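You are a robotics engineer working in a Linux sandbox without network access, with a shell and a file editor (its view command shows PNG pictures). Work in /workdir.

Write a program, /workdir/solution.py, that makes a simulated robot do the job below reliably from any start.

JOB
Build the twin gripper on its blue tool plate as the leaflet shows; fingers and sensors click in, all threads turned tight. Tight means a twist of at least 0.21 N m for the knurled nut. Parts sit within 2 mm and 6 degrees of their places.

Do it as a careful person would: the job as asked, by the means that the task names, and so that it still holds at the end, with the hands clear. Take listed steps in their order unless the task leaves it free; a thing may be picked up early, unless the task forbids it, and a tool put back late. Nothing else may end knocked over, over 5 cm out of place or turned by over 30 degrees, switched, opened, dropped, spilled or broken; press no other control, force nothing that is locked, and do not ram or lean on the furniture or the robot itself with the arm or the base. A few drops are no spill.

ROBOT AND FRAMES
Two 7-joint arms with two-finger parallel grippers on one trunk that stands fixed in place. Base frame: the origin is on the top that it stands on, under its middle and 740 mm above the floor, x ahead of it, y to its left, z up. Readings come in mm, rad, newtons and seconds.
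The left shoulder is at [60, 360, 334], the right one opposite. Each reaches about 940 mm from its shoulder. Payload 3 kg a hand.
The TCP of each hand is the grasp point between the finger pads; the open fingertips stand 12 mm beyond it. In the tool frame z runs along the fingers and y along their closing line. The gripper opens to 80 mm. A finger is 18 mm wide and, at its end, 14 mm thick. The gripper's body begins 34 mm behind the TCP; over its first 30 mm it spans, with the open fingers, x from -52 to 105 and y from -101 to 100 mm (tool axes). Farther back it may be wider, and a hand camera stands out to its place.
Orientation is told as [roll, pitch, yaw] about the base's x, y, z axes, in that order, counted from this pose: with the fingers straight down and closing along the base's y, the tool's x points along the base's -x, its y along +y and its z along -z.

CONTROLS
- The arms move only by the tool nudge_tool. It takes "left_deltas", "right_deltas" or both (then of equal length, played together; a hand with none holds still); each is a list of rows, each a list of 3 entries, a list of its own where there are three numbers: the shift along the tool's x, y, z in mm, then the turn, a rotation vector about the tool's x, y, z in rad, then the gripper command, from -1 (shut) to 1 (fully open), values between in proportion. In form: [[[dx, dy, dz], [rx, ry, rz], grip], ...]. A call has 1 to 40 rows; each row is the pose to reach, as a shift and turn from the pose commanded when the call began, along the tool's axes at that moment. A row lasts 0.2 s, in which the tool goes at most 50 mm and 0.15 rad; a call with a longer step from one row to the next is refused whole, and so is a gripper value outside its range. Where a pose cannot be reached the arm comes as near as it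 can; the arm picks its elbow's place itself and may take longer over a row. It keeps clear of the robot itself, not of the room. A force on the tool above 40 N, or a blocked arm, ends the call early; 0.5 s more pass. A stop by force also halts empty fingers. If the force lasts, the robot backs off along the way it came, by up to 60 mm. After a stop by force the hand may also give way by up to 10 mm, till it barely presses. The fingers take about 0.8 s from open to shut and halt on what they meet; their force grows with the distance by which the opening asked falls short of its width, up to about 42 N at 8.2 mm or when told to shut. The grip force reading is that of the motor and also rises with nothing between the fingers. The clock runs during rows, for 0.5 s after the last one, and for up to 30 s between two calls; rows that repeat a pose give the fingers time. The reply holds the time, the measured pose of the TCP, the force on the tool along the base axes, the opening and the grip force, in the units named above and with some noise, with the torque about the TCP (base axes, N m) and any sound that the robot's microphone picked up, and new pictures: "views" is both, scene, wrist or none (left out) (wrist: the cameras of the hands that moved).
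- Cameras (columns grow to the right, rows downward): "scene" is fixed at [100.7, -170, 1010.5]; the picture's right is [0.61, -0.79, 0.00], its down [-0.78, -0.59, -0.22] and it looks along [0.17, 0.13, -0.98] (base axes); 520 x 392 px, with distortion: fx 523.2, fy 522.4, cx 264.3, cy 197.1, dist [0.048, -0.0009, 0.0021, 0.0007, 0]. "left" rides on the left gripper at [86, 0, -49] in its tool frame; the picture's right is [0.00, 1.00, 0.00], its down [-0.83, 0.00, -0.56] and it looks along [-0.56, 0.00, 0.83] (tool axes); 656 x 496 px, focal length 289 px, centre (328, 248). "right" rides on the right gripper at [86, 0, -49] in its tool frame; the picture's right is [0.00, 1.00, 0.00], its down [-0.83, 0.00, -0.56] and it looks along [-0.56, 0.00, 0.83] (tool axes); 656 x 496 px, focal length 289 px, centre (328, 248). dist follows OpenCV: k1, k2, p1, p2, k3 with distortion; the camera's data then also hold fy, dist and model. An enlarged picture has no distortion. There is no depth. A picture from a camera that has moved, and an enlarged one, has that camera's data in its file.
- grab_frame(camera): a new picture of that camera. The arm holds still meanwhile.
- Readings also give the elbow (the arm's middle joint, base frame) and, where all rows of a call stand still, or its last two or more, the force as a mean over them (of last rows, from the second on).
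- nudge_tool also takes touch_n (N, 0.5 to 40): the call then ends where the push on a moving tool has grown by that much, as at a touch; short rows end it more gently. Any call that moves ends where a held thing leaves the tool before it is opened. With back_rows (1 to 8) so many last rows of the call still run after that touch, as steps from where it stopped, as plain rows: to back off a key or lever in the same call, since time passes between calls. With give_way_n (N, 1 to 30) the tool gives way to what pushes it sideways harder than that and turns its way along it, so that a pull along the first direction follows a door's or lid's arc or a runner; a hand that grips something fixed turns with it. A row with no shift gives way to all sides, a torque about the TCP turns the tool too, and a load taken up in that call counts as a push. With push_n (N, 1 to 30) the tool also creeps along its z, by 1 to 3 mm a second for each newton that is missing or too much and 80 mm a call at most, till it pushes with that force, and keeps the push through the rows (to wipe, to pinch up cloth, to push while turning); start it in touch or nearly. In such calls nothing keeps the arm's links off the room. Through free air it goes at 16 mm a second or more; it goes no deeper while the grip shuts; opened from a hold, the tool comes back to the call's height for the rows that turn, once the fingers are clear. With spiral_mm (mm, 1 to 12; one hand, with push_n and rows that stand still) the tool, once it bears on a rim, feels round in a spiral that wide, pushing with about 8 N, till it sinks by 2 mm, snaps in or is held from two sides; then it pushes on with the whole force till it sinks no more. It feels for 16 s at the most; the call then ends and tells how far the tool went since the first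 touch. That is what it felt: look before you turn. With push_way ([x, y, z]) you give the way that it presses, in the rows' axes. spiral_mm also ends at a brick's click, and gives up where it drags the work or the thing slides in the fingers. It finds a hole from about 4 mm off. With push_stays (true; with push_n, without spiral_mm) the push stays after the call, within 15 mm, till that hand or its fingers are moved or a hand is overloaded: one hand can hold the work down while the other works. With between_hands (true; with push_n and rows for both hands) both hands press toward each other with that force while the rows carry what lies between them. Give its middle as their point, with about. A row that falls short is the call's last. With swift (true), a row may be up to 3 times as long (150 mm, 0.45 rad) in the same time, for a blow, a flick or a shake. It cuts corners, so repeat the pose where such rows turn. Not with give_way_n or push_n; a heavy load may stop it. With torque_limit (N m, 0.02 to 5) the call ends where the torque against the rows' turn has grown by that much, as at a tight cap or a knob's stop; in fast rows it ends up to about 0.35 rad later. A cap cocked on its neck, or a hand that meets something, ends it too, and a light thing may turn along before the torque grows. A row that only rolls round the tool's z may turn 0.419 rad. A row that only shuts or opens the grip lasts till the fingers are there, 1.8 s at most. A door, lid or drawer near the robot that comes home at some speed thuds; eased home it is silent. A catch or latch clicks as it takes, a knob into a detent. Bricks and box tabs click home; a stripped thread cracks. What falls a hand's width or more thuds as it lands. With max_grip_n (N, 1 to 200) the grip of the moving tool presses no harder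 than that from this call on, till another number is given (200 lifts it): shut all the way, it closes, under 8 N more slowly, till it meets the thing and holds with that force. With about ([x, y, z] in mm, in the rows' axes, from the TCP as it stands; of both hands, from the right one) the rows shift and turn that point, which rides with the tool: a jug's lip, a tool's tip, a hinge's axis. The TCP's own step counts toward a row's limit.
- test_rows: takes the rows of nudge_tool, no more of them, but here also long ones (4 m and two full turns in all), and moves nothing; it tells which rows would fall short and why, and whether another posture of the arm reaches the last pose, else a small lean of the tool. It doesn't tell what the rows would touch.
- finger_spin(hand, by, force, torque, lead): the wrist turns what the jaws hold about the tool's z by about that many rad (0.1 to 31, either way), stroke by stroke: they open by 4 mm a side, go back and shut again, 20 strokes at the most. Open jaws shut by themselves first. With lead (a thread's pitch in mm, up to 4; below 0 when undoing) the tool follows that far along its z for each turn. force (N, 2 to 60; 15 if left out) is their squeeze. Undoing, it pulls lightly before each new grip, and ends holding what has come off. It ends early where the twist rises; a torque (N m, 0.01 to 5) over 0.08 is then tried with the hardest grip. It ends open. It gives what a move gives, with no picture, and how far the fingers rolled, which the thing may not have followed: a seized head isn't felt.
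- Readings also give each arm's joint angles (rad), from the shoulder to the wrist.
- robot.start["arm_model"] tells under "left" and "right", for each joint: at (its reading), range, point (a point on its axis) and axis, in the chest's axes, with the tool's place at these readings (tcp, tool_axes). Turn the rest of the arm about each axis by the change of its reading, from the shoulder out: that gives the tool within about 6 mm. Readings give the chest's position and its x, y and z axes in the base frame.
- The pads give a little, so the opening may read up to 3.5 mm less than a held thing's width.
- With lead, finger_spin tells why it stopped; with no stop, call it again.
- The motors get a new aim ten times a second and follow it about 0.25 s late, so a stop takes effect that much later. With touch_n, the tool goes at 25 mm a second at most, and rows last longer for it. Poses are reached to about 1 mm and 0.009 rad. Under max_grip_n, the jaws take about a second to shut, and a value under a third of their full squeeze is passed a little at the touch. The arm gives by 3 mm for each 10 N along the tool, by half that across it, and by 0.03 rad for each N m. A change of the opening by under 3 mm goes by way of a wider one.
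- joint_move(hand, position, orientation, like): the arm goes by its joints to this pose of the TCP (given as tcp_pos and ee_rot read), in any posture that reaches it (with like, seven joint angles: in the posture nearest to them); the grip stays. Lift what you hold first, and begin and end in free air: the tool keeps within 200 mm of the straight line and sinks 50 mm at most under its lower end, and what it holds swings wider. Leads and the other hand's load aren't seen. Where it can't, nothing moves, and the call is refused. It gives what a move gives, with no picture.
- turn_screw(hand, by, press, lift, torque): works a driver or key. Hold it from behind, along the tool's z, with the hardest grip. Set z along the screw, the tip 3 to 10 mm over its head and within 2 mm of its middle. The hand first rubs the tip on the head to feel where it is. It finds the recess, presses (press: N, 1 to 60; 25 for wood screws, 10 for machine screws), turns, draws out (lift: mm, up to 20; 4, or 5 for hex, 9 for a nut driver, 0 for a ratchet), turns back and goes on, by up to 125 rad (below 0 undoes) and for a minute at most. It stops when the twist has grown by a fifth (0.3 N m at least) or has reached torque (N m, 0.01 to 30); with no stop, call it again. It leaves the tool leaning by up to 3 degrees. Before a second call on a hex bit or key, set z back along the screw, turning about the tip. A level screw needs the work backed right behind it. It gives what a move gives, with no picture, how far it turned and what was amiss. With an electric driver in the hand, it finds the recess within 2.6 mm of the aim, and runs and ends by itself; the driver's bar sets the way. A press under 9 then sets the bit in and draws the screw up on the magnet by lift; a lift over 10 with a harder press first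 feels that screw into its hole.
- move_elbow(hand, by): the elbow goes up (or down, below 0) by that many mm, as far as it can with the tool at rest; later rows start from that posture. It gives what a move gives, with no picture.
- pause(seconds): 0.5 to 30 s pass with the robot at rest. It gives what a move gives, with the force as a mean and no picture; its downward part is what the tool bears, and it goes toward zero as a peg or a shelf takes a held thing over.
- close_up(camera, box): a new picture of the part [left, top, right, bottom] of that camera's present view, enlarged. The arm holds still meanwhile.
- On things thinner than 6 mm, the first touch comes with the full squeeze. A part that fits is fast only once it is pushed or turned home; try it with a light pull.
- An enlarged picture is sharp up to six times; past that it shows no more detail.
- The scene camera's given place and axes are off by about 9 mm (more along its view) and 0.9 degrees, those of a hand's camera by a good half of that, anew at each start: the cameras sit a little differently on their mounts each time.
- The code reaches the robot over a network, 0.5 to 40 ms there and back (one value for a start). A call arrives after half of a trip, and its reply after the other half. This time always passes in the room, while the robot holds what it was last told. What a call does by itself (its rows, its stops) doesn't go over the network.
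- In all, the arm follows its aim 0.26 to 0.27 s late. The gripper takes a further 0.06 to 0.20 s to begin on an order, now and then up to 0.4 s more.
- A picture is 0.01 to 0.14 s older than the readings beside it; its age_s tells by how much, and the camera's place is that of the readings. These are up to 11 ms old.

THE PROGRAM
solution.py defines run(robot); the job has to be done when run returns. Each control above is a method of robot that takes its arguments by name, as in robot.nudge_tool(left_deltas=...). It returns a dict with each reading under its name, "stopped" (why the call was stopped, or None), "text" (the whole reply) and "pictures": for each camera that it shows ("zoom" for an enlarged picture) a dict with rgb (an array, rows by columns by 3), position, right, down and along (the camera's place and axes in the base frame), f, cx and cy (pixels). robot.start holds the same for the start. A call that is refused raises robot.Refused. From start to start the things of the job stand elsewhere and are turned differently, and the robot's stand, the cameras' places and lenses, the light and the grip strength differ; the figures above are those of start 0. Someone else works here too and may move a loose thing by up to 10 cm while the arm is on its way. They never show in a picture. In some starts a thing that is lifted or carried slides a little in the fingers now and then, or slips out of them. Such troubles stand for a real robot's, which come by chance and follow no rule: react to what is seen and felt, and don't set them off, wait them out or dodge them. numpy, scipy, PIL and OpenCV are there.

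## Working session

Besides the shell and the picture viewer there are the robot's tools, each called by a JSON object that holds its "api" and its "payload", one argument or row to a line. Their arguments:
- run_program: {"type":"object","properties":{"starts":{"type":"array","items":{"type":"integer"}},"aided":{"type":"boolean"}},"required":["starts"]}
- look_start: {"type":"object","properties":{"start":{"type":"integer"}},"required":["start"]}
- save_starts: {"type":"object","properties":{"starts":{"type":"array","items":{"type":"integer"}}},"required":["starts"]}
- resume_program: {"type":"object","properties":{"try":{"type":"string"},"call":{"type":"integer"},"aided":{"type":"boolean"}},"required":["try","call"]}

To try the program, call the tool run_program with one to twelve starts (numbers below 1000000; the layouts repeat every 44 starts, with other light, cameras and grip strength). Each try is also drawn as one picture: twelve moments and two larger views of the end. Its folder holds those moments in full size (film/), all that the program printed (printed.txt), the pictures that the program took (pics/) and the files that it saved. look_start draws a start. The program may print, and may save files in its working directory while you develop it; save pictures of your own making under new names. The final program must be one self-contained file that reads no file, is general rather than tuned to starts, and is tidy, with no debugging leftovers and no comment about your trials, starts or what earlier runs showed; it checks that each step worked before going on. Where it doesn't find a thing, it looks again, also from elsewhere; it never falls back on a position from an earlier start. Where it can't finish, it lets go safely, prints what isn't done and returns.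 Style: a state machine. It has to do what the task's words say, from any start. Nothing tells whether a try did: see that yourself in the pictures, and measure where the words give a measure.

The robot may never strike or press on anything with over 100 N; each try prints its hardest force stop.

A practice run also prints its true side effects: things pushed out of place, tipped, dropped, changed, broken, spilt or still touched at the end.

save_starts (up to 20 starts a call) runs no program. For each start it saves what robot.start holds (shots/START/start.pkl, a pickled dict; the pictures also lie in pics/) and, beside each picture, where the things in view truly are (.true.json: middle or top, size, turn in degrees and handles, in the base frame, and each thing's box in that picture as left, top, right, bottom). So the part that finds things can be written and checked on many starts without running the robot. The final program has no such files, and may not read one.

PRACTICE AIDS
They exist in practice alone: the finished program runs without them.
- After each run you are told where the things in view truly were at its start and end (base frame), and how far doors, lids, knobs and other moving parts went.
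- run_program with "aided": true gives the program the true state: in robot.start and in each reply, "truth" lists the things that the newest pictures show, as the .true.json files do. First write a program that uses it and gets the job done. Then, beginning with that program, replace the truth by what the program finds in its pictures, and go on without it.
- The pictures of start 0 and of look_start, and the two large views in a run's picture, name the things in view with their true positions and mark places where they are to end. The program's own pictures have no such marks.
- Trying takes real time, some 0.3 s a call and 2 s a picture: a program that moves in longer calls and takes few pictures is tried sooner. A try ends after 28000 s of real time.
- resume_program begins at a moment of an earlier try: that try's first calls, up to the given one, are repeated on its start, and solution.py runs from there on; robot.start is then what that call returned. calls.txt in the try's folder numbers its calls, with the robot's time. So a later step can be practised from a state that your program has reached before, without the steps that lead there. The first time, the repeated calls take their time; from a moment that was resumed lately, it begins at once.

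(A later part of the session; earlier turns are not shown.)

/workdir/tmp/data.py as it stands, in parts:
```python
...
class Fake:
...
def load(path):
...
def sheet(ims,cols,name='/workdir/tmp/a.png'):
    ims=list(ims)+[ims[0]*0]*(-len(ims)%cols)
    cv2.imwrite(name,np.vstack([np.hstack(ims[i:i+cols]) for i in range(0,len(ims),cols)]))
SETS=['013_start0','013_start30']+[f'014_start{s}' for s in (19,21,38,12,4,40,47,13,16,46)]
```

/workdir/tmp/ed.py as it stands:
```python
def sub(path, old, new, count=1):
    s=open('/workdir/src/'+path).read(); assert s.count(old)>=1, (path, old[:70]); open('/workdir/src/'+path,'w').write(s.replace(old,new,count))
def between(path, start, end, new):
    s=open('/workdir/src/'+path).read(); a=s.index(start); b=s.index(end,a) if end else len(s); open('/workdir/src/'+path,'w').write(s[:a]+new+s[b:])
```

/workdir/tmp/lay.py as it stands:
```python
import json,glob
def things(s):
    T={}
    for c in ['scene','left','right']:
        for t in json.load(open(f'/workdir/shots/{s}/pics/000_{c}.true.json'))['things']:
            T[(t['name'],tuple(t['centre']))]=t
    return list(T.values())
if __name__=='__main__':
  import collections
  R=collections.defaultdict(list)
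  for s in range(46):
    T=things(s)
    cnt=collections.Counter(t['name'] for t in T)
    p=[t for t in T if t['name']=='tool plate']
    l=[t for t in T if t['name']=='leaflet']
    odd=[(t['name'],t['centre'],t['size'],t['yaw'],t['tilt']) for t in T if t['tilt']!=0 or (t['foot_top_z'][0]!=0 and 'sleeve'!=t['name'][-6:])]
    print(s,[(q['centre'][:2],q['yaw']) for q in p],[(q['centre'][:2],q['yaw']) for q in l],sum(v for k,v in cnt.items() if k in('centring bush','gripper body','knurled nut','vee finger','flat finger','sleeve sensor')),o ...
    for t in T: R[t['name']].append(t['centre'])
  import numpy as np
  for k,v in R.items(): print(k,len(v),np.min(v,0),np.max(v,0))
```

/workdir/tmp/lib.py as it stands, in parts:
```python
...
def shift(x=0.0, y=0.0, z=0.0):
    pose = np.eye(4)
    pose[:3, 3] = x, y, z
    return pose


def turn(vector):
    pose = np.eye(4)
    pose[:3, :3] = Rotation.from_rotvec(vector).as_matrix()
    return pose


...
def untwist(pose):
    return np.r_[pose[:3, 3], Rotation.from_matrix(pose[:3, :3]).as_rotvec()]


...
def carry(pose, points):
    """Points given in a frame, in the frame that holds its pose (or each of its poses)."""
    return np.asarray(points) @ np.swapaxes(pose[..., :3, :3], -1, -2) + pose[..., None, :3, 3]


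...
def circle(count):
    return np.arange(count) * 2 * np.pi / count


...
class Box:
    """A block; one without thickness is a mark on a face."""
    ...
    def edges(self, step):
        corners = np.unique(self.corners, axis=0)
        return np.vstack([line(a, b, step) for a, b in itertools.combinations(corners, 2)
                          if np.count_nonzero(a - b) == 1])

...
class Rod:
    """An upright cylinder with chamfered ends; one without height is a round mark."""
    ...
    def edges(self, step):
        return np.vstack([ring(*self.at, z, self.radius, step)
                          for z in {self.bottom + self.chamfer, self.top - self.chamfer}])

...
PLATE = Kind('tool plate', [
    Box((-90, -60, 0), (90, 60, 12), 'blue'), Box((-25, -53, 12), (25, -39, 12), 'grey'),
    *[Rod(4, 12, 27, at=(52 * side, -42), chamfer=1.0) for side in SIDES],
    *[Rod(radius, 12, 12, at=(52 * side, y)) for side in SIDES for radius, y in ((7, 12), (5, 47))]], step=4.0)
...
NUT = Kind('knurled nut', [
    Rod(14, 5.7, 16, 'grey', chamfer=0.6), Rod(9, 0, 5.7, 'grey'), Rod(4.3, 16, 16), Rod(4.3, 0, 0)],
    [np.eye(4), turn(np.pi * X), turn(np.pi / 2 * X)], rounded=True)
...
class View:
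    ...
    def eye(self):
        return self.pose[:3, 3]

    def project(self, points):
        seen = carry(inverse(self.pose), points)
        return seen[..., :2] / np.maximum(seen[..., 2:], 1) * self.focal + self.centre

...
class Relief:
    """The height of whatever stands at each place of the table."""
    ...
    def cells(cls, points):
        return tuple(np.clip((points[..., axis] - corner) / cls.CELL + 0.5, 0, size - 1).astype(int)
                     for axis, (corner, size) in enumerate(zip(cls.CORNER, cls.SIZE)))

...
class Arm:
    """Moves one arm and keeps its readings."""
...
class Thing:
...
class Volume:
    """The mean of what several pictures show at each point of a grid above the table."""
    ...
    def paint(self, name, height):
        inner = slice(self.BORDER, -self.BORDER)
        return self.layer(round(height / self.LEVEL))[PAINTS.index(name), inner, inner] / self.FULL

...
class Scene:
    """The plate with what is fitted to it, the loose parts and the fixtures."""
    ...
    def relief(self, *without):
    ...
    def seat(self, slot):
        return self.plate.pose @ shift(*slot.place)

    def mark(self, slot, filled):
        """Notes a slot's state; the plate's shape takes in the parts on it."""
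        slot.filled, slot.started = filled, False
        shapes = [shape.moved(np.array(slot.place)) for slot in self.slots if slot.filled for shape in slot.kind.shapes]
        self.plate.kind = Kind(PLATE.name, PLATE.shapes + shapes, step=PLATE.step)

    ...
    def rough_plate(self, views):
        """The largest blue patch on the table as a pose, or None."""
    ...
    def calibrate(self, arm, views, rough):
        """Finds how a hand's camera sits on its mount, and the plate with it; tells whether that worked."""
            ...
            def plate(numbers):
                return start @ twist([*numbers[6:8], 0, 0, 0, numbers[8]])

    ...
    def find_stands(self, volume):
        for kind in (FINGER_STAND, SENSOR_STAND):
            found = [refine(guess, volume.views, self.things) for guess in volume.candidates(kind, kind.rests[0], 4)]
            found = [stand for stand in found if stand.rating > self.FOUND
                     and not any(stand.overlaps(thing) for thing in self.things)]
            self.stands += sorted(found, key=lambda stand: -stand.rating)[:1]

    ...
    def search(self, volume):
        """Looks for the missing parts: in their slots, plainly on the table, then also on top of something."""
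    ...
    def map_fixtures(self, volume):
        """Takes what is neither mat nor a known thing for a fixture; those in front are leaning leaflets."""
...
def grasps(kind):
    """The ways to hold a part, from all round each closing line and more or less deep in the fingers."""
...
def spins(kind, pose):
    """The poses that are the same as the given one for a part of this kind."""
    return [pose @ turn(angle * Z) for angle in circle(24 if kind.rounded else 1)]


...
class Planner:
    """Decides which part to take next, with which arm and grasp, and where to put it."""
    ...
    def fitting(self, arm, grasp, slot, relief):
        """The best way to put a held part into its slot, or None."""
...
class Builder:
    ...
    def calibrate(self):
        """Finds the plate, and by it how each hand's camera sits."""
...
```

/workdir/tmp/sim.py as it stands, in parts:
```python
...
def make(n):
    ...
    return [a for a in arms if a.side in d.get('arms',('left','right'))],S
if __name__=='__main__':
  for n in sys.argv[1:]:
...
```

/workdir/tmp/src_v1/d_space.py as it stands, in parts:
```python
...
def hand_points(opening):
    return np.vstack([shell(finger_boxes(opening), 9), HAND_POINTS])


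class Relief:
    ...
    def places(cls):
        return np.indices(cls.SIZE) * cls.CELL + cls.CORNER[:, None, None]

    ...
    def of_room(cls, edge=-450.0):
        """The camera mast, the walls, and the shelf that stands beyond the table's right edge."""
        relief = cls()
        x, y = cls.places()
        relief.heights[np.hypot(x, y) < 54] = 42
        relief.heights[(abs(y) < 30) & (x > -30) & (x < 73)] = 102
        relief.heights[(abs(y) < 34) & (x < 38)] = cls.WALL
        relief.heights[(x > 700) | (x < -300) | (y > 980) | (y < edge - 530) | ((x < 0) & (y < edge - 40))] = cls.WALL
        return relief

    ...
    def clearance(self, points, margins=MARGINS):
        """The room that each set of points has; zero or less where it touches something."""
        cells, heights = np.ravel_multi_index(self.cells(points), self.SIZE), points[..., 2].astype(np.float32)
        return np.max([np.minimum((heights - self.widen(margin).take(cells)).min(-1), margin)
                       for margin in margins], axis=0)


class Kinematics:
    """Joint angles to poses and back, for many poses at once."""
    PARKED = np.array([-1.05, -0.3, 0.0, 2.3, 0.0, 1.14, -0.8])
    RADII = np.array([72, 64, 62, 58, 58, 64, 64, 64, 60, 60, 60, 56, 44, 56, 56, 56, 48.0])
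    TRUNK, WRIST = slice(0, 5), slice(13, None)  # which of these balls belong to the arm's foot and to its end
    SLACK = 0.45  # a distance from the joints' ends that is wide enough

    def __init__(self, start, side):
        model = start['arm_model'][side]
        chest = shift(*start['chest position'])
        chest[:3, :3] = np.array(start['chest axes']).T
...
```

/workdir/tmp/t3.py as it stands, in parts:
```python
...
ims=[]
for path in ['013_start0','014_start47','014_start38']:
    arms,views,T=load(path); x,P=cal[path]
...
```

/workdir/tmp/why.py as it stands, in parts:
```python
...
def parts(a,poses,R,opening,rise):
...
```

```bash
cd /workdir && cat tmp/leaf.py | head -30; cat tmp/mkscene.py; ls runs/010_start0 | head -20; PYTHONPATH=tmp python - <<'E'
from lay import *
import pickle
for s in (0,2,36,19):
    for t in things(s):
        if t['name'] in('leaflet','tool plate'): print(s,t)
print(sorted({t['name'] for s in range(44) for t in things(s)}))
st=pickle.load(open('shots/0/start.pkl','rb'))
print(st['arm_model']['right']['range'],st['arm_model']['left']['range'])
E
```

```text
import pickle,cv2,numpy as np,sys
sys.path.insert(0,'tmp')
from lay import things
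def proj(p,P):
    d=P-p['position']; z=d@p['along']; x=d@p['right']/z; y=d@p['down']/z
    if 'dist' in p:
        k1,k2,p1,p2,k3=p['dist']; r2=x*x+y*y; f=1+k1*r2+k2*r2*r2
        x,y=x*f+2*p1*x*y+p2*(r2+2*x*x), y*f+p1*(r2+2*y*y)+2*p2*x*y
    return x*p['f']+p['cx'], y*p.get('fy',p['f'])+p['cy']
ims=[]
for s in range(44):
    d=pickle.load(open(f'shots/{s}/start.pkl','rb'))['pictures']
    l=[t for t in things(s) if t['name']=='leaflet'][0]
    a=np.radians(l['yaw']); ex=np.array([np.cos(a),np.sin(a),0]); ey=np.array([-np.sin(a),np.cos(a),0])
    o=np.array([*l['centre'][:2],0])-ey*90
    up=ey*0.45+np.array([0,0,.89])
    u,v=np.meshgrid(np.linspace(-10,220,230),np.linspace(130,0,130))
    P=o+u[...,None]*ex+v[...,None]*up
    x,y=proj(d['scene'],P)
    im=cv2.remap(d['scene']['rgb'][:,:,::-1],x.astype('f4'),y.astype('f4'),cv2.INTER_CUBIC)
    im=cv2.resize(im,None,fx=1.3,fy=1.3)
    cv2.putText(im,str(s),(3,14),0,.5,(0,0,255),1); ims.append(im)
ims+=[ims[0]*0]*4
cv2.imwrite('tmp/a.png',np.vstack([np.hstack(ims[i*6:i*6+6]) for i in range(8)]))
from data import *
import gc,os
os.makedirs('scenes',exist_ok=True)
for path in (sys.argv[1:] or SETS):
    arms,views,T=load(path); t0=time.time(); S=Scene()
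    vs=[v for v in views if v.tag=='survey']; rough=S.rough_plate(vs)
    ok={a:S.calibrate(a,[v for v in views if v.arm is a and v.tag!='park'],rough) for a in arms.values() if not ('19' in path and a.side=='left')}
    vs=[v for v in vs if ok.get(v.arm)]
    V=Volume(vs,*S.AREA); S.find_stands(V); S.search(V); S.map_fixtures(V)
    n=int(path.split('start')[1])%44
    print(path,len(S.loose),[round(t.rating,2) for t in S.loose if t.rating<.76],round(time.time()-t0))
    pickle.dump(dict(start={k:v for k,v in arms['left'].robot.start.items() if k!='pictures'},things=[(t.kind.name,t.pose) for t in S.things],heights=S.fixtures.heights,open_mat=S.open_mat),open(f'scenes/{n}.pkl','wb')); del V; gc.collect()
calls.txt
film
film.png
log.pkl
pics
printed.txt
solution.py
0 {'name': 'tool plate', 'centre': [330.0, -79.0, 14.0], 'size': [180.0, 120.0, 27.0], 'yaw': -84.0, 'tilt': 0, 'foot_top_z': [0.0, 27.0]}
0 {'name': 'leaflet', 'centre': [612.0, -107.0, 133.0], 'size': [420.0, 193.0, 265.0], 'yaw': -90.0, 'tilt': 0, 'foot_top_z': [0.0, 265.0], 'box': [428, 168, 656, 495]}
2 {'name': 'tool plate', 'centre': [381.0, -72.0, 14.0], 'size': [180.0, 120.0, 27.0], 'yaw': 2.0, 'tilt': 0, 'foot_top_z': [0.0, 27.0], 'box': [421, 0, 573, 107]}
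2 {'name': 'leaflet', 'centre': [596.0, -32.0, 133.0], 'size': [420.0, 193.0, 265.0], 'yaw': -89.0, 'tilt': 0, 'foot_top_z': [0.0, 265.0], 'box': [313, 130, 656, 455]}
36 {'name': 'tool plate', 'centre': [369.0, -74.0, 14.0], 'size': [180.0, 120.0, 27.0], 'yaw': -178.0, 'tilt': 0, 'foot_top_z': [0.0, 27.0], 'box': [628, 30, 656, 81]}
36 {'name': 'leaflet', 'centre': [573.0, -57.0, 133.0], 'size': [420.0, 193.0, 265.0], 'yaw': -90.0, 'tilt': 0, 'foot_top_z': [0.0, 265.0], 'box': [437, 100, 656, 481]}
19 {'name': 'tool plate', 'centre': [363.0, -502.0, 14.0], 'size': [180.0, 120.0, 27.0], 'yaw': 87.0, 'tilt': 0, 'foot_top_z': [0.0, 27.0], 'box': [421, 282, 548, 340]}
19 {'name': 'leaflet', 'centre': [624.0, 230.0, 133.0], 'size': [420.0, 193.0, 265.0], 'yaw': -90.0, 'tilt': 0, 'foot_top_z': [0.0, 265.0], 'box': [644, 403, 656, 414]}
['aluminium sleeve', 'centring bush', 'copper sleeve', 'flat finger', 'gripper body', 'knurled nut', 'leaflet', 'sleeve sensor', 'tool plate', 'vee finger']
[[-2.86234, 2.86234], [-1.72788, 1.72788], [-2.86234, 2.86234], [0.10472, 3.03687], [-2.86234, 2.86234], [-0.57596, 3.12414], [-3.64774, 2.07694]] [[-2.86234, 2.86234], [-1.72788, 1.72788], [-2.86234, 2.86234], [0.10472, 3.03687], [-2.86234, 2.86234], [-0.57596, 3.12414], [-3.64774, 2.07694]]
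```

View /workdir/shots/2/pics/000_scene.png

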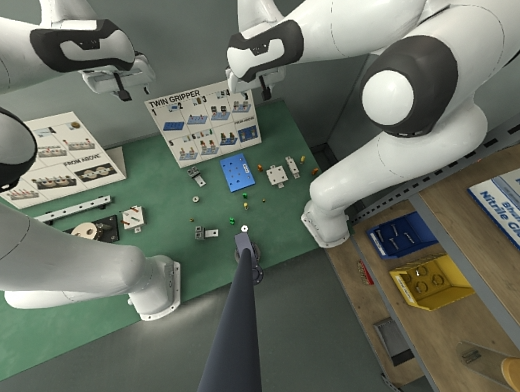

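```bash
cd /workdir/tmp && cat > why2.py <<'E'
import sys; args=sys.argv[1:]; sys.argv=sys.argv[:1]
from why import *
arms,S=make(args[0]); S.loose=[]; k=int(args[1])
for sl in S.slots[:k]: S.mark(sl,True)
sl=S.slots[k]; R=S.relief(); print(sl)
for a in arms:
  if a.side[0] in args[2]:
    for g in grasps(sl.kind):
        if g.lean<.01 and g.merit>=.8:
            print(g.width,g.merit,(S.seat(sl)@g.pose)[:3,0].round(1))
            for r in parts(a,np.array(spins(sl.kind,S.seat(sl)))@g.pose,R,g.width+7,75)[:3]: print('   ',a.side,f'min {r[0]:.0f} i{r[1]} style {r[2]},{r[3]} hand rel {r[4]:.0f} oth {r[5]:.0f}',*r[6:])
E
python why2.py 19 3 r
```

```text
the gripper body on the right
28 1.0 [0.1 1.  0. ]
    right min 0 i0 style -1.3,0 hand rel 14 oth 659 [ 24. 544.  36. 125.   6.] [ 24. 386.  55. 127.   0.] True [ 2.  -0.2 -2.6  2.9 -0.8  0.1  1.9]
    right min -2 i0 style 0.7,0 hand rel 14 oth 659 [ 24. 535.  53. 125.   7.] [ 24. 403.  60. 127.  -2.] True [-0.8  0.1  0.3  3.  -0.6  0.1  1.7]
    right min -50 i0 style 0,0 hand rel 14 oth 659 [ 24. 523.  96. 125.   1.] [ 24. 472.  96. 132.  -4.] False [-0.3  0.1 -0.   3.  -0.   0.1  1.3]
28 1.0 [-0.1 -1.   0. ]
    right min 1 i0 style -1.3,0 hand rel 14 oth 684 [ 24. 548.  32. 125.  15.] [ 24. 382.  54. 100.   1.] True [ 1.9 -0.2 -2.5  2.9 -0.9  0.1 -1.2]
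    right min -1 i0 style 0.7,0 hand rel 14 oth 684 [ 24. 537.  49. 125.   8.] [ 24. 399.  59. 107.  -1.] True [-0.9  0.1  0.4  2.9 -0.6  0.1 -1.4]
    right min -1 i0 style 0,-1.2 hand rel 14 oth 684 [ 24. 535.  52. 125.   7.] [ 24. 402.  60. 108.  -1.] True [-0.8  0.1  0.4  2.9 -0.6  0.1 -1.4]
46 0.9 [ 1.  -0.1  0. ]
    right min -50 i0 style 0,0 hand rel 18 oth 654 [ 24. 527.  89. 175.   2.] [ 24. 457.  93. 182.  -4.] False [-0.4  0.1  0.1  3.  -0.2  0.1 -3.3]
    right min -50 i0 style 0,-1.2 hand rel 18 oth 654 [ 24. 535.  52. 175.   7.] [ 24. 439.  81. 176.  -4.] False [-0.8  0.1  0.4  2.9 -0.6  0.1 -3. ]
    right min -50 i0 style 0,-2.3 hand rel 18 oth 654 [ 24. 498. 146. 175.   7.] [ 24. 466. 125. 142.  -7.] False [ 0.3  0.4 -0.8  2.5 -2.3 -0.4 -1.2]
46 0.9 [-1.   0.1  0. ]
    right min 1 i0 style -1.3,0 hand rel 18 oth 649 [ 24. 548.  32. 120.  15.] [ 24. 382.  54. 121.   1.] True [ 1.9 -0.2 -2.5  2.9 -0.9  0.1  0.4]
    right min -1 i0 style 0.7,0 hand rel 18 oth 649 [ 24. 537.  49. 119.   8.] [ 24. 399.  59. 121.  -1.] True [-0.9  0.1  0.4  2.9 -0.6  0.1  0.2]
    right min -1 i0 style 0,-1.2 hand rel 18 oth 649 [ 24. 535.  52. 119.   7.] [ 24. 402.  60. 121.  -1.] True [-0.8  0.1  0.4  3.  -0.6  0.1  0.2]
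```

```bash
cd /workdir/tmp && cat > lf.py <<'E'
from sim import *
from lay import things
for n in (0,2,3,4,12,13,16,19,21,30,38,40):
    arms,S=make(str(n)); l=[t for t in things(n) if t['name']=='leaflet'][0]; H=S.fixtures.heights
    out=[]
    for dy in (-150,0,150):
        y=l['centre'][1]+dy; xs=np.arange(440,640,2.); h=H[Relief.cells(np.c_[xs,0*xs+y])]
        out.append(xs[np.argmax(h>0)])
    print(n,l['centre'][0]-96.5,l['yaw'],out)
E
python lf.py; python why2.py 2 5 r;  python why2.py 2 7 r
```

```text
0 515.5 -90.0 [np.float64(518.0), np.float64(518.0), np.float64(516.0)]
2 499.5 -89.0 [np.float64(494.0), np.float64(476.0), np.float64(456.0)]
3 527.5 -90.0 [np.float64(530.0), np.float64(530.0), np.float64(530.0)]
4 515.5 -88.0 [np.float64(524.0), np.float64(518.0), np.float64(512.0)]
12 501.5 -94.0 [np.float64(494.0), np.float64(504.0), np.float64(514.0)]
13 520.5 -90.0 [np.float64(522.0), np.float64(522.0), np.float64(522.0)]
16 510.5 -93.0 [np.float64(504.0), np.float64(512.0), np.float64(522.0)]
19 527.5 -90.0 [np.float64(528.0), np.float64(528.0), np.float64(440.0)]
21 477.5 -90.0 [np.float64(480.0), np.float64(480.0), np.float64(480.0)]
30 477.5 -90.0 [np.float64(482.0), np.float64(482.0), np.float64(482.0)]
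38 477.5 -90.0 [np.float64(478.0), np.float64(480.0), np.float64(480.0)]
40 527.5 -90.0 [np.float64(530.0), np.float64(532.0), np.float64(532.0)]
the knurled nut on the right
28 1.0 [-0.  1.  0.]
    right min -9 i9 style 0,0 hand rel -9 oth 397 [ 24. 349. 233. 258.  72.] [ 24. 341. 234. 262.  83.] True [ 0.6  0.4  0.   2.5  0.   0.2 -0.2]
    right min -9 i9 style -0.7,0 hand rel -9 oth 397 [ 24. 312. 233. 258.  76.] [ 24. 327. 201. 257.  84.] True [ 1.   0.4 -0.3  2.5  0.5  0.3 -0.6]
    right min -9 i9 style 0,-1.2 hand rel -9 oth 397 [ 24. 390. 193. 258.  76.] [ 24. 359. 178. 258.  84.] True [ 0.1  0.4  0.4  2.5 -0.5  0.3  0.2]
the sleeve sensor on the right
14 1.0 [-0.  1.  0.]
    right min -30 i4 style 0,0 hand rel -30 oth 344 [ 24. 282. 287. 320.  75.] [ 24. 276. 287. 322.  75.] True [0.7 0.4 0.  2.4 0.  0.4 1.2]
    right min -30 i5 style 0,0 hand rel -30 oth 330 [ 24. 282. 287. 329.  83.] [ 24. 276. 287. 332. 100.] True [0.7 0.4 0.  2.4 0.  0.4 1. ]
    right min -30 i6 style 0,0 hand rel -30 oth 319 [ 24. 282. 287. 335.  83.] [ 24. 276. 287. 338. 100.] True [0.7 0.4 0.  2.4 0.  0.4 0.7]
14 0.8 [-0.  1.  0.]
    right min -22 i4 style 0,0 hand rel -22 oth 340 [ 24. 281. 288. 320.  75.] [ 24. 276. 287. 323.  75.] True [0.7 0.4 0.  2.4 0.  0.4 1.2]
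    right min -22 i5 style 0,0 hand rel -22 oth 328 [ 24. 281. 288. 329.  85.] [ 24. 276. 287. 332. 101.] True [0.7 0.4 0.  2.4 0.  0.4 1. ]
    right min -22 i6 style 0,0 hand rel -22 oth 317 [ 24. 281. 288. 336.  85.] [ 24. 276. 287. 338. 102.] True [0.7 0.4 0.  2.4 0.  0.4 0.7]
```

```bash
cd /workdir/tmp && cat > lf2.py <<'E'
from data import *
arms,views,T=load('014_start46'); S=Scene()
print([(t['centre'],t['yaw'],t['size']) for t in T if t['name'] in('leaflet','tool plate')])
vs=[v for v in views if v.tag=='survey']; rough=S.rough_plate(vs)
ok={a:S.calibrate(a,[v for v in views if v.arm is a and v.tag!='park'],rough) for a in arms.values()}
V=Volume(vs,*S.AREA); S.find_stands(V); S.search(V); S.map_fixtures(V)
mat=(V.paint('mat',0)*255).clip(0,255).astype(np.uint8); h=(S.fixtures.heights[V.window].clip(0,255)).astype(np.uint8)
a=np.vstack([mat[::-1,::-1],h[::-1,::-1]]); a=cv2.cvtColor(a,cv2.COLOR_GRAY2BGR)
b=cv2.resize(vs[0].rgb[::-1,::-1,::-1],None,fx=.6,fy=.6); b=cv2.copyMakeBorder(b,0,a.shape[0]-b.shape[0],0,0,0)
cv2.imwrite('a.png',np.hstack([a,b]))
E
python lf2.py
```

```text
[([381.0, -72.0, 14.0], 2.0, [180.0, 120.0, 27.0]), ([596.0, -32.0, 133.0], -89.0, [420.0, 193.0, 265.0]), ([568.0, -23.0, 133.0], -82.0, [420.0, 193.0, 265.0])]
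```

View /workdir/tmp/a.png

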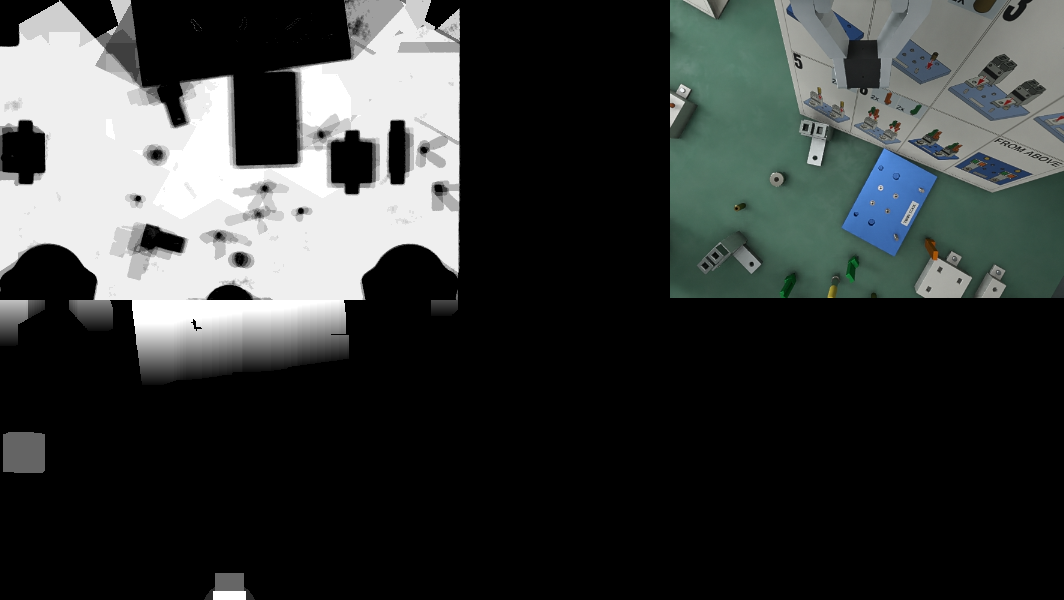

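```bash
cd /workdir
cd tmp && rm scenes/2.pkl && cat > fit2.py <<'E'
from sim import *
from lay import things
def synth(n):
    f=Fake(); f.start=pickle.load(open(f'/workdir/shots/{n}/start.pkl','rb')); arms=[Arm(f,x) for x in('left','right')]; arms[0].other,arms[1].other=arms[1],arms[0]
    S=Scene(); T=things(n); p=[t for t in T if t['name']=='tool plate'][0]; l=[t for t in T if t['name']=='leaflet'][0]
    S.plate=Thing(PLATE,shift(*p['centre'][:2])@turn(np.radians(p['yaw'])*Z)); S.fixtures=Relief.of_room(-450 if n!=19 else -800)
    x,y=Relief.places(); a=np.radians(l['yaw']); dx,dy=x-l['centre'][0],y-l['centre'][1]; u=dx*np.cos(a)+dy*np.sin(a); v=-dx*np.sin(a)+dy*np.cos(a)+96.5
    m=(abs(u)<230)&(v>0); S.fixtures.heights[m]=np.maximum(S.fixtures.heights[m],np.minimum(2*v+8,270)[m])
    return arms,S
def report(n,lean=False):
    arms,S=synth(n); P=Planner(S,arms); out=[]
    for sl in S.slots:
        R=S.relief()
        m=max([g.merit*pl.merit for a in arms for g in grasps(sl.kind) if g.lean<.01 and (pl:=P.fitting(a,g,sl,R))],default=0)
        s=f'{m*100:.0f}'
        if m<.15 and lean and sl.kind is not NUT:
            m2=max([(g.merit*pl.merit,g.lean,a.side) for a in arms for g in grasps(sl.kind) if .01<g.lean<.8 and round(g.lean/.131)%2==0 and (pl:=P.fitting(a,g,sl,R))],default=(0,0,'-'))
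            s+=f'({m2[2][0]}{m2[0]*100:.0f}L{m2[1]*57.3:.0f})'
        out.append((m,s)); S.mark(sl,True)
    print(n,untwist(S.plate.pose)[[0,1,5]].round(1),' '.join(s for _,s in out),flush=True)
if __name__=='__main__':
    for n in sys.argv[1:]: report(int(n),True)
E
cd .. && PYTHONPATH=tmp python - <<'E'
from ed import *
sub('d_space.py',"PARKED = np.array([-1.05, -0.3, 0.0, 2.3, 0.0, 1.14, -0.8])","PARKED = np.array([0.85, 0.0, -1.85, 2.1, 0.0, 1.04, -0.8])  # the shoulder's narrow side faces the other arm's work")
E
cd tmp; (python fit2.py $(seq 0 21) > o1.txt & python fit2.py $(seq 22 43) > o2.txt; wait); cat o1.txt o2.txt
```

```text
0 [330.  -79.   -1.5] 29 29 87 85 36 36 63 63 91 91 32 30
1 [181.  -67.   -2.9] 29 8(l12L15) 87 0(l66L45) 36 0 58 0(l63L30) 91 0(l80L30) 32 0(r32L45)
2 [381. -72.   0.] 29 29 87 84 36 0 63 36 91 91 45 45
3 [ 202.  -199.     1.7] 29 26 75 75 36 36 15 16 60 57 45 28
4 [ 265. -222.   -2.] 29 29 87 77 36 21 63 63 91 91 13(l25L30) 19
5 [425.  -67.    1.5] 29 29 87 85 36 29 63 63 91 91 32 32
6 [ 309.  -110.    -1.6] 29 29 87 85 36 36 63 63 91 91 32 24
7 [190.  154.   -0.3] 22 29 0(r84L30) 85 9 36 57 63 0(r80L45) 91 0(r32L15) 32
8 [336.  -67.   -1.6] 29 29 87 85 36 36 63 63 91 91 45 44
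9 [426.   97.    1.5] 29 29 87 85 36 36 63 63 91 91 45 45
10 [206.  -38.    0.4] 18 29 50 85 0 36 11(r28L15) 63 48 91 28 45
11 [350.  -43.   -1.6] 29 29 87 85 36 36 63 63 91 91 32 32
12 [347.  -25.    1.8] 29 29 87 85 36 36 63 63 91 91 32 45
13 [ 138.  -182.    -2.6] 29 0(l12L15) 78 0(l51L30) 9 0 63 0(-0L0) 75 0(l80L30) 11(r32L45) 0(l32L45)
14 [353.  -53.   -2.3] 29 29 87 85 36 36 63 63 91 91 32 30
15 [309.   22.    3.1] 29 29 87 85 36 36 63 63 91 91 45 45
16 [ 302.  -119.     2.9] 29 29 87 85 36 36 44 45 91 91 32 32
17 [369.  -63.    0.2] 29 29 87 84 36 36 63 63 91 91 45 32
18 [324.  -43.   -1.5] 29 29 87 85 36 36 63 63 91 91 32 45
19 [ 363.  -502.     1.5] 24 7(r12L15) 69 12(r75L30) 36 33 33 0(r32L15) 77 0(l80L45) 35 0(l32L45)
20 [ 291.  -106.    -1.7] 29 29 87 85 36 36 63 63 91 91 45 22
21 [252.  -93.   -1.6] 29 29 87 85 36 36 63 63 91 91 44 35
22 [313.   81.    1.5] 29 29 87 85 36 36 63 63 91 91 32 25
23 [ 305.  -113.     1.4] 29 29 87 85 36 36 63 63 91 91 45 45
24 [301.  -46.   -1.5] 29 29 87 85 36 36 63 63 91 91 45 29
25 [361.  -40.    3.1] 29 29 84 85 36 36 63 61 91 91 45 45
26 [383.  -84.   -2.7] 29 29 84 85 36 36 36 62 91 91 32 45
27 [192. -75.  -0.] 7(l12L15) 29 4(l84L30) 85 4 36 0(r8L45) 63 0(r80L45) 91 15 45
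28 [325.  -92.   -1.5] 29 29 87 85 36 36 63 63 91 91 45 27
29 [253.   -4.   -3.1] 29 29 87 80 36 31 63 52 91 91 32 42
30 [211.  -41.    2.1] 29 20 87 0(r75L30) 36 36 32 50 91 32 32 0(l32L45)
31 [240.  -38.    0.2] 26 29 68 85 33 36 45 63 65 91 32 45
32 [ 254.  -137.     2.9] 29 29 87 77 36 36 47 48 91 82 32 28
33 [340.  -99.    2.7] 29 29 87 85 36 36 59 36 91 91 45 32
34 [190.  -54.   -2.7] 29 8(l12L15) 87 0(l75L30) 36 0 63 0(l63L45) 91 0(r80L30) 32 0(r32L45)
35 [385. -86.  -3.] 29 29 84 85 36 36 63 55 91 91 45 45
36 [369.  -74.   -3.1] 29 29 84 85 0 36 0(r9L45) 52 91 91 45 45
37 [402.  -64.    1.6] 29 29 87 85 36 36 63 63 91 91 32 32
38 [239.  -34.    0.2] 26 29 68 85 33 36 32 63 64 91 27 45
39 [210.  -48.   -1.3] 29 29 87 85 21 33 63 63 91 84 45 43
40 [ 313.  -234.    -1.3] 29 29 87 85 36 36 63 63 91 91 41 42
41 [ 198.  -157.     1.6] 29 26 84 40 36 36 47 0(l40L15) 84 0(l80L30) 32 0(l32L45)
42 [327.    9.   -1.9] 29 29 87 85 36 36 63 63 91 91 32 32
43 [ 195.  -215.     0.1] 26 29 51 85 0 36 3(r46L45) 63 0(l84L15) 91 40 32
```

```bash
cd /workdir/tmp && cat > mast.py <<'E'
from data import *
ims=[]
for path in ('013_start0','014_start21','013_start30','014_start38','014_start13'):
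    arms,views,T=load(path); S=Scene()
    vs=[v for v in views if v.tag=='survey']; rough=S.rough_plate(vs)
    ok={a:S.calibrate(a,[v for v in views if v.arm is a and v.tag!='park'],rough) for a in arms.values()}
    for v in views:
        u=v.project(np.array([[0,0,0],[0,0,200.]]))
        if v.focal<300 and (u>10).all() and (u<(640,480)).all():
            im=cv2.resize(v.rgb[:,:,::-1],None,fx=2,fy=2,interpolation=cv2.INTER_CUBIC)
            for sh in (Box((-30,-28,75),(72,28,100)),Rod(52,0,40),Rod(16,0,400)):
                for p in v.project(sh.edges(5)[:,:3]): cv2.circle(im,tuple((p*2+.5).round().astype(int)),1,(255,0,255),-1)
            for z in range(0,500,50):
                p=v.project(np.array([[0,0,z*1.]]))[0]; cv2.circle(im,tuple((p*2+.5).round().astype(int)),3,(0,255,255),-1)
            c=(u.mean(0)*2).astype(int); im=cv2.copyMakeBorder(im,250,250,250,250,0)[c[1]:c[1]+500,c[0]:c[0]+500]
            im=im[::-1,::-1].copy(); cv2.putText(im,str(v.eye.round()),(3,14),0,.5,(0,0,255),1); ims.append(im)
print(len(ims)); sheet(ims[:6],3)
E
python mast.py
```

```text
0Traceback (most recent call last):
  File "/workdir/tmp/mast.py", line 17, in <module>
    print(len(ims)); sheet(ims[:6],3)
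                     ~~~~~^^^^^^^^^^^
  File "/workdir/tmp/data.py", line 37, in sheet
    ims=list(ims)+[ims[0]*0]*(-len(ims)%cols)
                   ~~~^^^
IndexError: list index out of range
```

View /workdir/tmp/a.png

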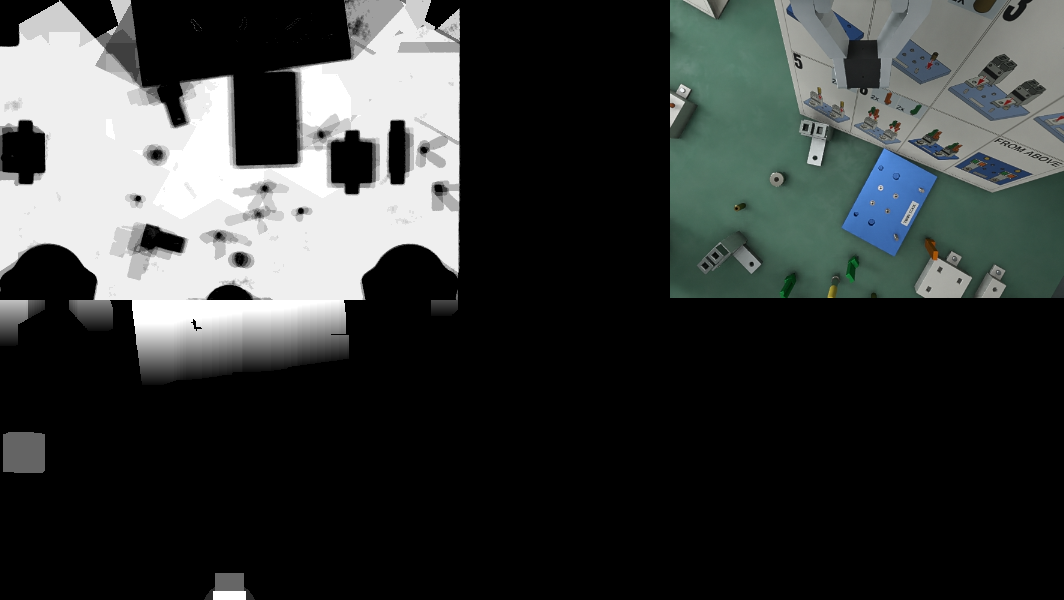

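```bash
cd /workdir/tmp && sed -i 's/\[\[0,0,0\],\[0,0,200.\]\]/[[40,0,0],[40,0,90.]]/' mast.py && python mast.py
```

```text
15
```

View /workdir/tmp/a.png

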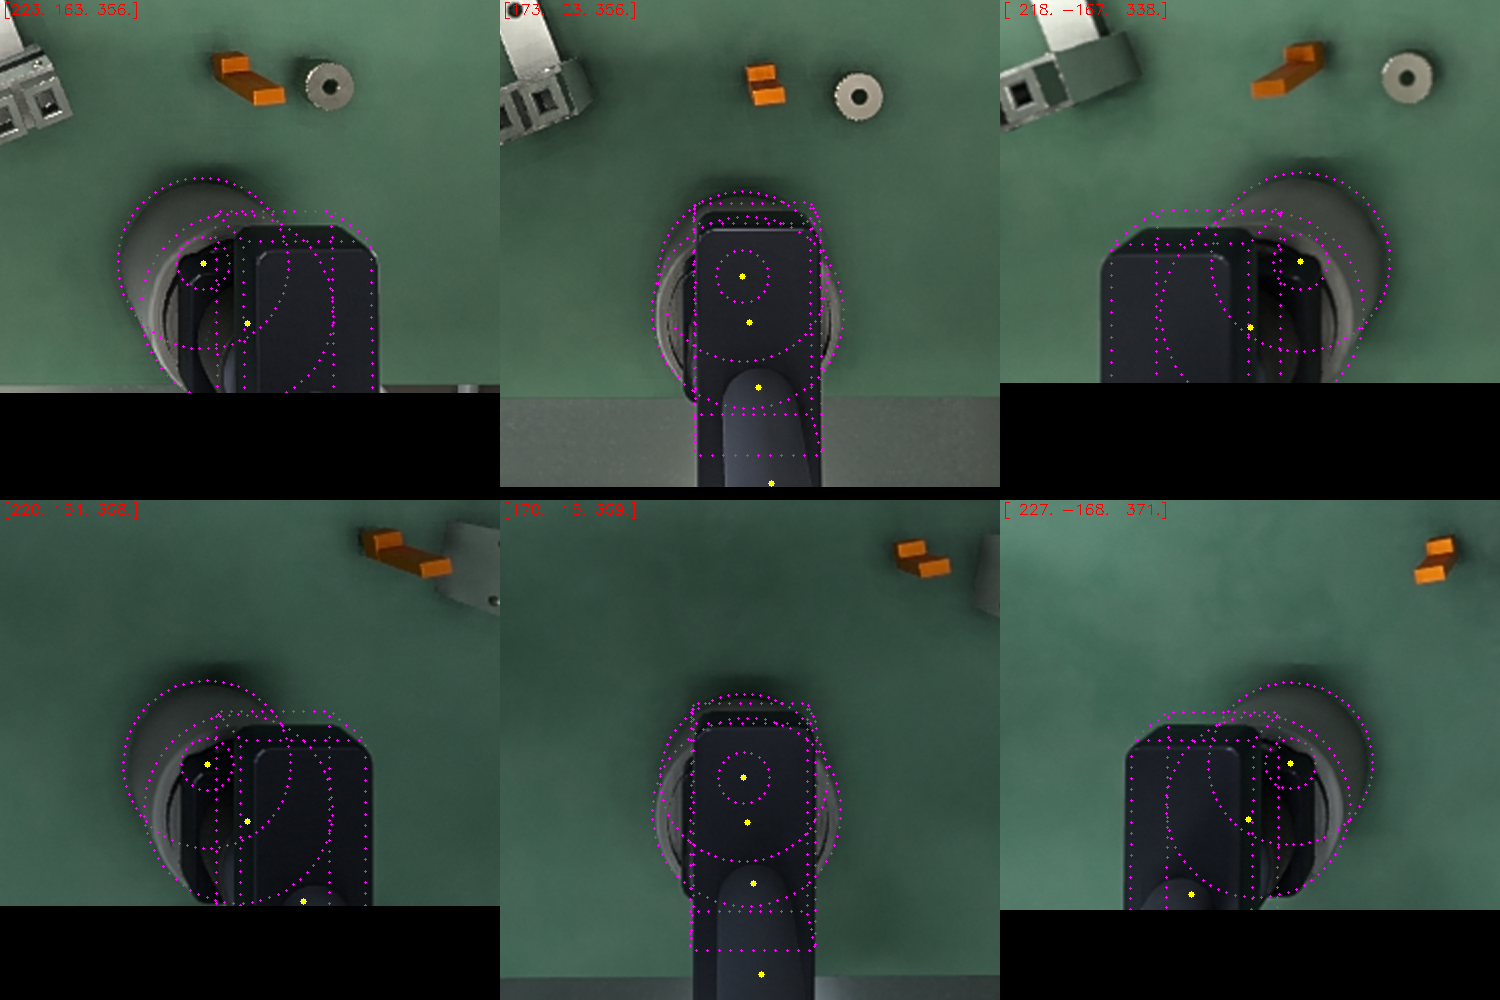

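```bash
cd /workdir && PYTHONPATH=tmp python - <<'E'
from ed import *
sub('d_space.py',"relief.heights[(abs(y) < 34) & (x < 38)] = cls.WALL","relief.heights[np.hypot(np.maximum(x + 5, 0), y) < 27] = cls.WALL")
E
cd tmp; cat > why3.py <<'E'
import sys; args=sys.argv[1:]; sys.argv=sys.argv[:1]
from why import *
from fit2 import synth
for ar in args:
  n,k=map(int,ar.split(':'))
  arms,S=synth(n)
  for sl in S.slots[:k]: S.mark(sl,True)
  sl=S.slots[k]; R=S.relief(); print(n,sl,S.seat(sl)[:3,3].round())
  for g in grasps(sl.kind):
    if g.lean<.01 and g.merit>=.69:
      poses=np.array(spins(sl.kind,S.seat(sl)))@g.pose
      print('  g',g.merit,'hand',R.clearance(carry(poses,hand_points(g.width+7))).round().clip(-9).astype(int))
      for a in arms:
        rows=parts(a,poses,R,g.width+7,75)
        print('    ',a.side,'  ',np.array([max([r[0] for r in rows if r[1]==i],default=-9) for i in range(len(poses))]).round().clip(-9).astype(int))
        rows=[r for r in rows if r[4]>=2]
        for r in rows[:2]: print('   ',a.side,f'min {r[0]:.0f} i{r[1]} style {r[2]},{r[3]} hand rel {r[4]:.0f} oth {r[5]:.0f}',*r[6:])
E
(python fit2.py 1 2 7 10 13 > o1.txt & python fit2.py 27 34 36 43 41 > o2.txt; wait); cat o1.txt o2.txt; python why3.py 1:5 2:5 13:5 43:4
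```

```text
1 [181.  -67.   -2.9] 29 8(l13L15) 87 0(l75L15) 36 0 58 28 91 0(l80L30) 32 0(r32L45)
2 [381. -72.   0.] 29 29 87 84 36 0 63 36 91 91 45 45
7 [190.  154.   -0.3] 26 29 75 85 9 36 63 63 40 91 40 32
10 [206.  -38.    0.4] 26 29 51 85 33 36 11(r28L15) 63 48 91 32 45
13 [ 138.  -182.    -2.6] 29 26 87 19 33 0 63 0(l23L15) 91 0(l80L30) 22 0(l32L45)
27 [192. -75.  -0.] 20 29 36 85 20 36 0(r8L45) 63 0(r80L45) 91 15 45
34 [190.  -54.   -2.7] 29 15(l13L15) 87 0(l75L30) 36 0 63 57 91 0(l84L15) 32 0(r32L45)
36 [369.  -74.   -3.1] 29 29 84 85 0 36 0(r9L45) 52 91 91 45 45
43 [ 195.  -215.     0.1] 29 29 78 85 0 36 57 63 34 91 45 32
41 [ 198.  -157.     1.6] 29 29 87 77 36 36 63 28 91 75 32 32
1 the knurled nut on the right [121. -38.  20.]
  g 1.0 hand [-9  4 -9 -9 -9 -9 -9 -9 -9 -9 -9 -9 -9 -9 -9 -9 -9 -9 -9 -9 -9 -9 -9 -9]
     left    [-9 -9 -9 -9 -9 -9 -9 -9 -9 -9 -9 -9 -9 -9 -9 -9 -9 -9 -9 -9 -9 -9 -9 -9]
    left min -1678 i1 style 1.3,0 hand rel 4 oth 163 [ 24. 178. 133. 268.  72.] [-1678.   172.   117.   226.    54.] True [ 0.7  0.4  0.6  2.6 -0.8  0.3 -2.2]
    left min -1717 i1 style 0,-1.2 hand rel 4 oth 163 [ 14. 178. 148. 268.  67.] [-1717.   172.   133.   242.    53.] True [ 0.9  0.3  0.4  2.7 -0.6  0.2 -2.4]
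     right    [-9  4 -9 -9 -9 -9 -9 -9 -9 -9 -9 -9 -9 -9 -9 -9 -9 -9 -9 -9 -9 -9 -9 -9]
    right min 4 i1 style 0,0 hand rel 4 oth 270 [ 24. 248. 114. 163.  16.] [ 24. 243. 114. 165.   7.] True [ 1.4  0.2  0.   2.9  0.   0.  -0.7]
    right min 4 i1 style 0,-1.2 hand rel 4 oth 270 [ 24. 248.  80. 163.  26.] [  4. 243.  72. 133.  10.] True [ 0.9  0.2  0.3  2.9 -0.8  0.1 -0.1]
  g 0.7 hand [-9  4 -9 -9 -9 -9 -9 -9 -9 -9 -9 -9 -9 -9 -9 -9 -9 -9 -9 -9 -9 -9 -9 -9]
     left    [-9 -9 -9 -9 -9 -9 -9 -9 -9 -9 -9 -9 -9 -9 -9 -9 -9 -9 -9 -9 -9 -9 -9 -9]
    left min -1715 i1 style 0,-1.2 hand rel 4 oth 163 [ 14. 178. 147. 268.  66.] [-1715.   172.   134.   242.    53.] True [ 0.9  0.3  0.4  2.7 -0.6  0.2 -2.4]
    left min -1715 i1 style 0.7,0 hand rel 4 oth 163 [ 14. 178. 144. 268.  67.] [-1715.   172.   131.   239.    53.] True [ 0.9  0.3  0.4  2.7 -0.6  0.2 -2.4]
     right    [-9  4 -9 -9 -9 -9 -9 -9 -9 -9 -9 -9 -9 -9 -9 -9 -9 -9 -9 -9 -9 -9 -9 -9]
    right min 4 i1 style 0,0 hand rel 4 oth 271 [ 24. 248. 114. 163.  16.] [ 24. 243. 114. 165.   7.] True [ 1.4  0.2  0.   2.9  0.   0.  -0.7]
    right min 4 i1 style 0,-1.2 hand rel 4 oth 271 [ 24. 248.  78. 163.  25.] [  4. 243.  73. 133.  10.] True [ 0.9  0.2  0.3  2.9 -0.7  0.1 -0.2]
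2 the knurled nut on the right [ 434. -112.   20.]
  g 1.0 hand [-9 -9 -5  2 -9 -9 -9 -9 -9 -6 -6 -9 -9 -9 -5  2 -9 -9 -9 -9 -9 -6 -6 -9]
     left    [-9 -9 -5  2 -9 -9 -9 -9 -9 -6 -6 -9 -9 -9 -5  2 -9 -9 -9 -9 -9 -6 -6 -9]
    left min 2 i3 style 0,0 hand rel 2 oth 266 [ 24. 248. 386. 410.  99.] [ 24. 253. 389. 416. 112.] True [ 0.9  0.6 -0.   2.  -0.   0.5  0.2]
    left min 2 i15 style 0,0 hand rel 2 oth 265 [ 24. 248. 386. 467.  56.] [ 24. 253. 389. 474.  56.] True [ 0.9  0.6 -0.   2.  -0.   0.5 -3. ]
     right    [-9 -9 -5  2 -9 -9 -9 -9 -9 -6 -6 -9 -9 -9 -5  2 -9 -9 -9 -9 -9 -6 -6 -9]
    right min 2 i3 style 0,0 hand rel 2 oth 412 [ 24. 397. 234. 265.  64.] [ 24. 391. 235. 269.  64.] True [ 0.6  0.4 -0.   2.5 -0.   0.2  1.3]
    right min 2 i15 style 0,0 hand rel 2 oth 469 [ 24. 397. 234. 263.  72.] [ 24. 391. 235. 269.  83.] True [ 0.6  0.4 -0.   2.5 -0.   0.2 -1.8]
  g 0.7 hand [-9 -9 -2  2 -9 -9 -9 -9 -9 -4 -4 -9 -9 -9 -2  2 -9 -9 -9 -9 -9 -4 -4 -9]
     left    [-9 -9 -2  2 -9 -9 -9 -9 -9 -4 -4 -9 -9 -9 -2  2 -9 -9 -9 -9 -9 -4 -4 -9]
    left min 2 i3 style 0,0 hand rel 2 oth 267 [ 24. 248. 387. 410. 100.] [ 24. 253. 389. 416. 113.] True [ 0.9  0.6 -0.   2.  -0.   0.5  0.2]
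    left min 2 i15 style 0,0 hand rel 2 oth 265 [ 24. 248. 387. 467.  56.] [ 24. 253. 389. 474.  56.] True [ 0.9  0.6 -0.   2.  -0.   0.5 -3. ]
     right    [-9 -9 -2  2 -9 -9 -9 -9 -9 -4 -4 -9 -9 -9 -2  2 -9 -9 -9 -9 -9 -4 -4 -9]
    right min 2 i3 style 0,0 hand rel 2 oth 412 [ 24. 397. 234. 265.  64.] [ 24. 391. 235. 269.  64.] True [ 0.6  0.4 -0.   2.5 -0.   0.2  1.3]
    right min 2 i15 style 0,0 hand rel 2 oth 469 [ 24. 397. 234. 263.  72.] [ 24. 391. 235. 269.  83.] True [ 0.6  0.4 -0.   2.5 -0.   0.2 -1.8]
13 the knurled nut on the right [  72. -174.   20.]
  g 1.0 hand [ 8  8  5 -6 -9 -9 -9 -9 -9 -6  5  5  8  8  5 -6 -9 -9 -9 -9 -9 -6  5  5]
     left    [-9 -9 -9 -9 -9 -9 -9 -9 -9 -9 -9 -9 -9 -9 -9 -9 -9 -9 -9 -9 -9 -9 -9 -9]
    left min -1623 i0 style 0,1.2 hand rel 8 oth 27 [-1623.    40.   314.   392.    62.] [-1620.    28.   295.   374.    69.] True [ 2.   0.5 -0.4  2.2  0.5  0.4 -2.9]
    left min -1623 i1 style 0,1.2 hand rel 8 oth 18 [-1623.    40.   314.   371.    78.] [-1620.    28.   294.   356.    68.] True [ 2.   0.5 -0.4  2.2  0.5  0.4 -2.7]
     right    [-9 -9 -9 -9 -9 -9 -9 -9 -9 -9 -9 -9 -9 -9 -9 -9 -9 -9 -9 -9 -9 -9 -9 -9]
    right min -50 i0 style -0.7,0 hand rel 8 oth 388 [ 24. 368.  55.  27.  11.] [ 24. 276.  70.  41.  -7.] False [ 1.3  0.2 -0.1  2.9 -2.3 -0.   1.3]
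    right min -50 i1 style -0.7,0 hand rel 8 oth 368 [ 24. 368.  55.  20.  11.] [ 24. 273.  71.  42.  -7.] False [ 1.3  0.2 -0.1  2.9 -2.3 -0.   1. ]
  g 0.7 hand [ 8  8  8 -4 -9 -9 -9 -9 -9 -4  8  8  8  8  8 -4 -9 -9 -9 -9 -9 -4  8  8]
     left    [-9 -9 -9 -9 -9 -9 -9 -9 -9 -9 -9 -9 -9 -9 -9 -9 -9 -9 -9 -9 -9 -9 -9 -9]
    left min -1621 i0 style 0,1.2 hand rel 8 oth 27 [-1621.    39.   314.   392.    62.] [-1618.    28.   294.   373.    69.] True [ 2.   0.5 -0.4  2.2  0.5  0.4 -2.9]
    left min -1621 i1 style 0,1.2 hand rel 8 oth 18 [-1621.    39.   313.   372.    78.] [-1618.    28.   294.   355.    68.] True [ 2.   0.5 -0.4  2.2  0.5  0.4 -2.7]
     right    [-9 -9 -9 -9 -9 -9 -9 -9 -9 -9 -9 -9 -9 -9 -9 -9 -9 -9 -9 -9 -9 -9 -9 -9]
    right min -50 i0 style -0.7,0 hand rel 8 oth 387 [ 24. 369.  50.  27.   8.] [ 24. 276.  71.  40.  -7.] False [ 1.3  0.2 -0.2  2.9 -2.2 -0.   1.2]
    right min -50 i1 style -0.7,0 hand rel 8 oth 368 [ 24. 369.  50.  19.   8.] [ 24. 273.  74.  42.  -7.] False [ 1.3  0.2 -0.2  2.9 -2.2 -0.   1. ]
43 the knurled nut on the left [ 147. -261.   20.]
  g 1.0 hand [ 8  5  5  2 -9 -9 -9 -9 -9 -6  5  8  8  5  5  2 -9 -9 -9 -9 -9 -6  5  8]
     left    [-6 -9 -9 -9 -9 -9 -9 -9 -9 -9 -9 -9 -9 -9 -9 -9 -9 -9 -9 -9 -9 -6  1  0]
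    left min 1 i22 style 0,0 hand rel 5 oth 1 [ 14.  10. 411. 450.  94.] [ 24.  13. 414. 455. 110.] True [ 1.4  0.7  0.   1.9  0.   0.6 -0.6]
    left min 1 i22 style 0,-1.2 hand rel 5 oth 1 [ 24.  10. 378. 450.  89.] [ 24.  16. 368. 455. 104.] True [ 1.1  0.7  0.4  1.9 -0.4  0.6 -0.3]
     right    [-9 -9 -9 -9 -9 -9 -9 -9 -9 -9 -9 -9 -9 -9 -9 -9 -9 -9 -9 -9 -9 -9 -9 -9]
  g 0.7 hand [ 8  8  8  2 -9 -9 -9 -9 -9 -4  8  8  8  8  8  2 -9 -9 -9 -9 -9 -4  8  8]
     left    [-6 -9 -9 -9 -9 -9 -9 -9 -9 -9 -9 -9 -9 -9 -9 -9 -9 -9 -9 -9 -9 -4  1  0]
    left min 1 i22 style 0,0 hand rel 8 oth 1 [ 14.   9. 411. 450.  95.] [ 24.  13. 413. 455. 110.] True [ 1.4  0.7  0.   1.9  0.   0.6 -0.6]
    left min 1 i22 style 0,-1.2 hand rel 8 oth 1 [ 24.   9. 377. 450.  90.] [ 24.  15. 368. 455. 105.] True [ 1.1  0.7  0.4  1.9 -0.4  0.6 -0.3]
     right    [-9 -9 -9 -9 -9 -9 -9 -9 -9 -9 -9 -9 -9 -9 -9 -9 -9 -9 -9 -9 -9 -9 -9 -9]
```

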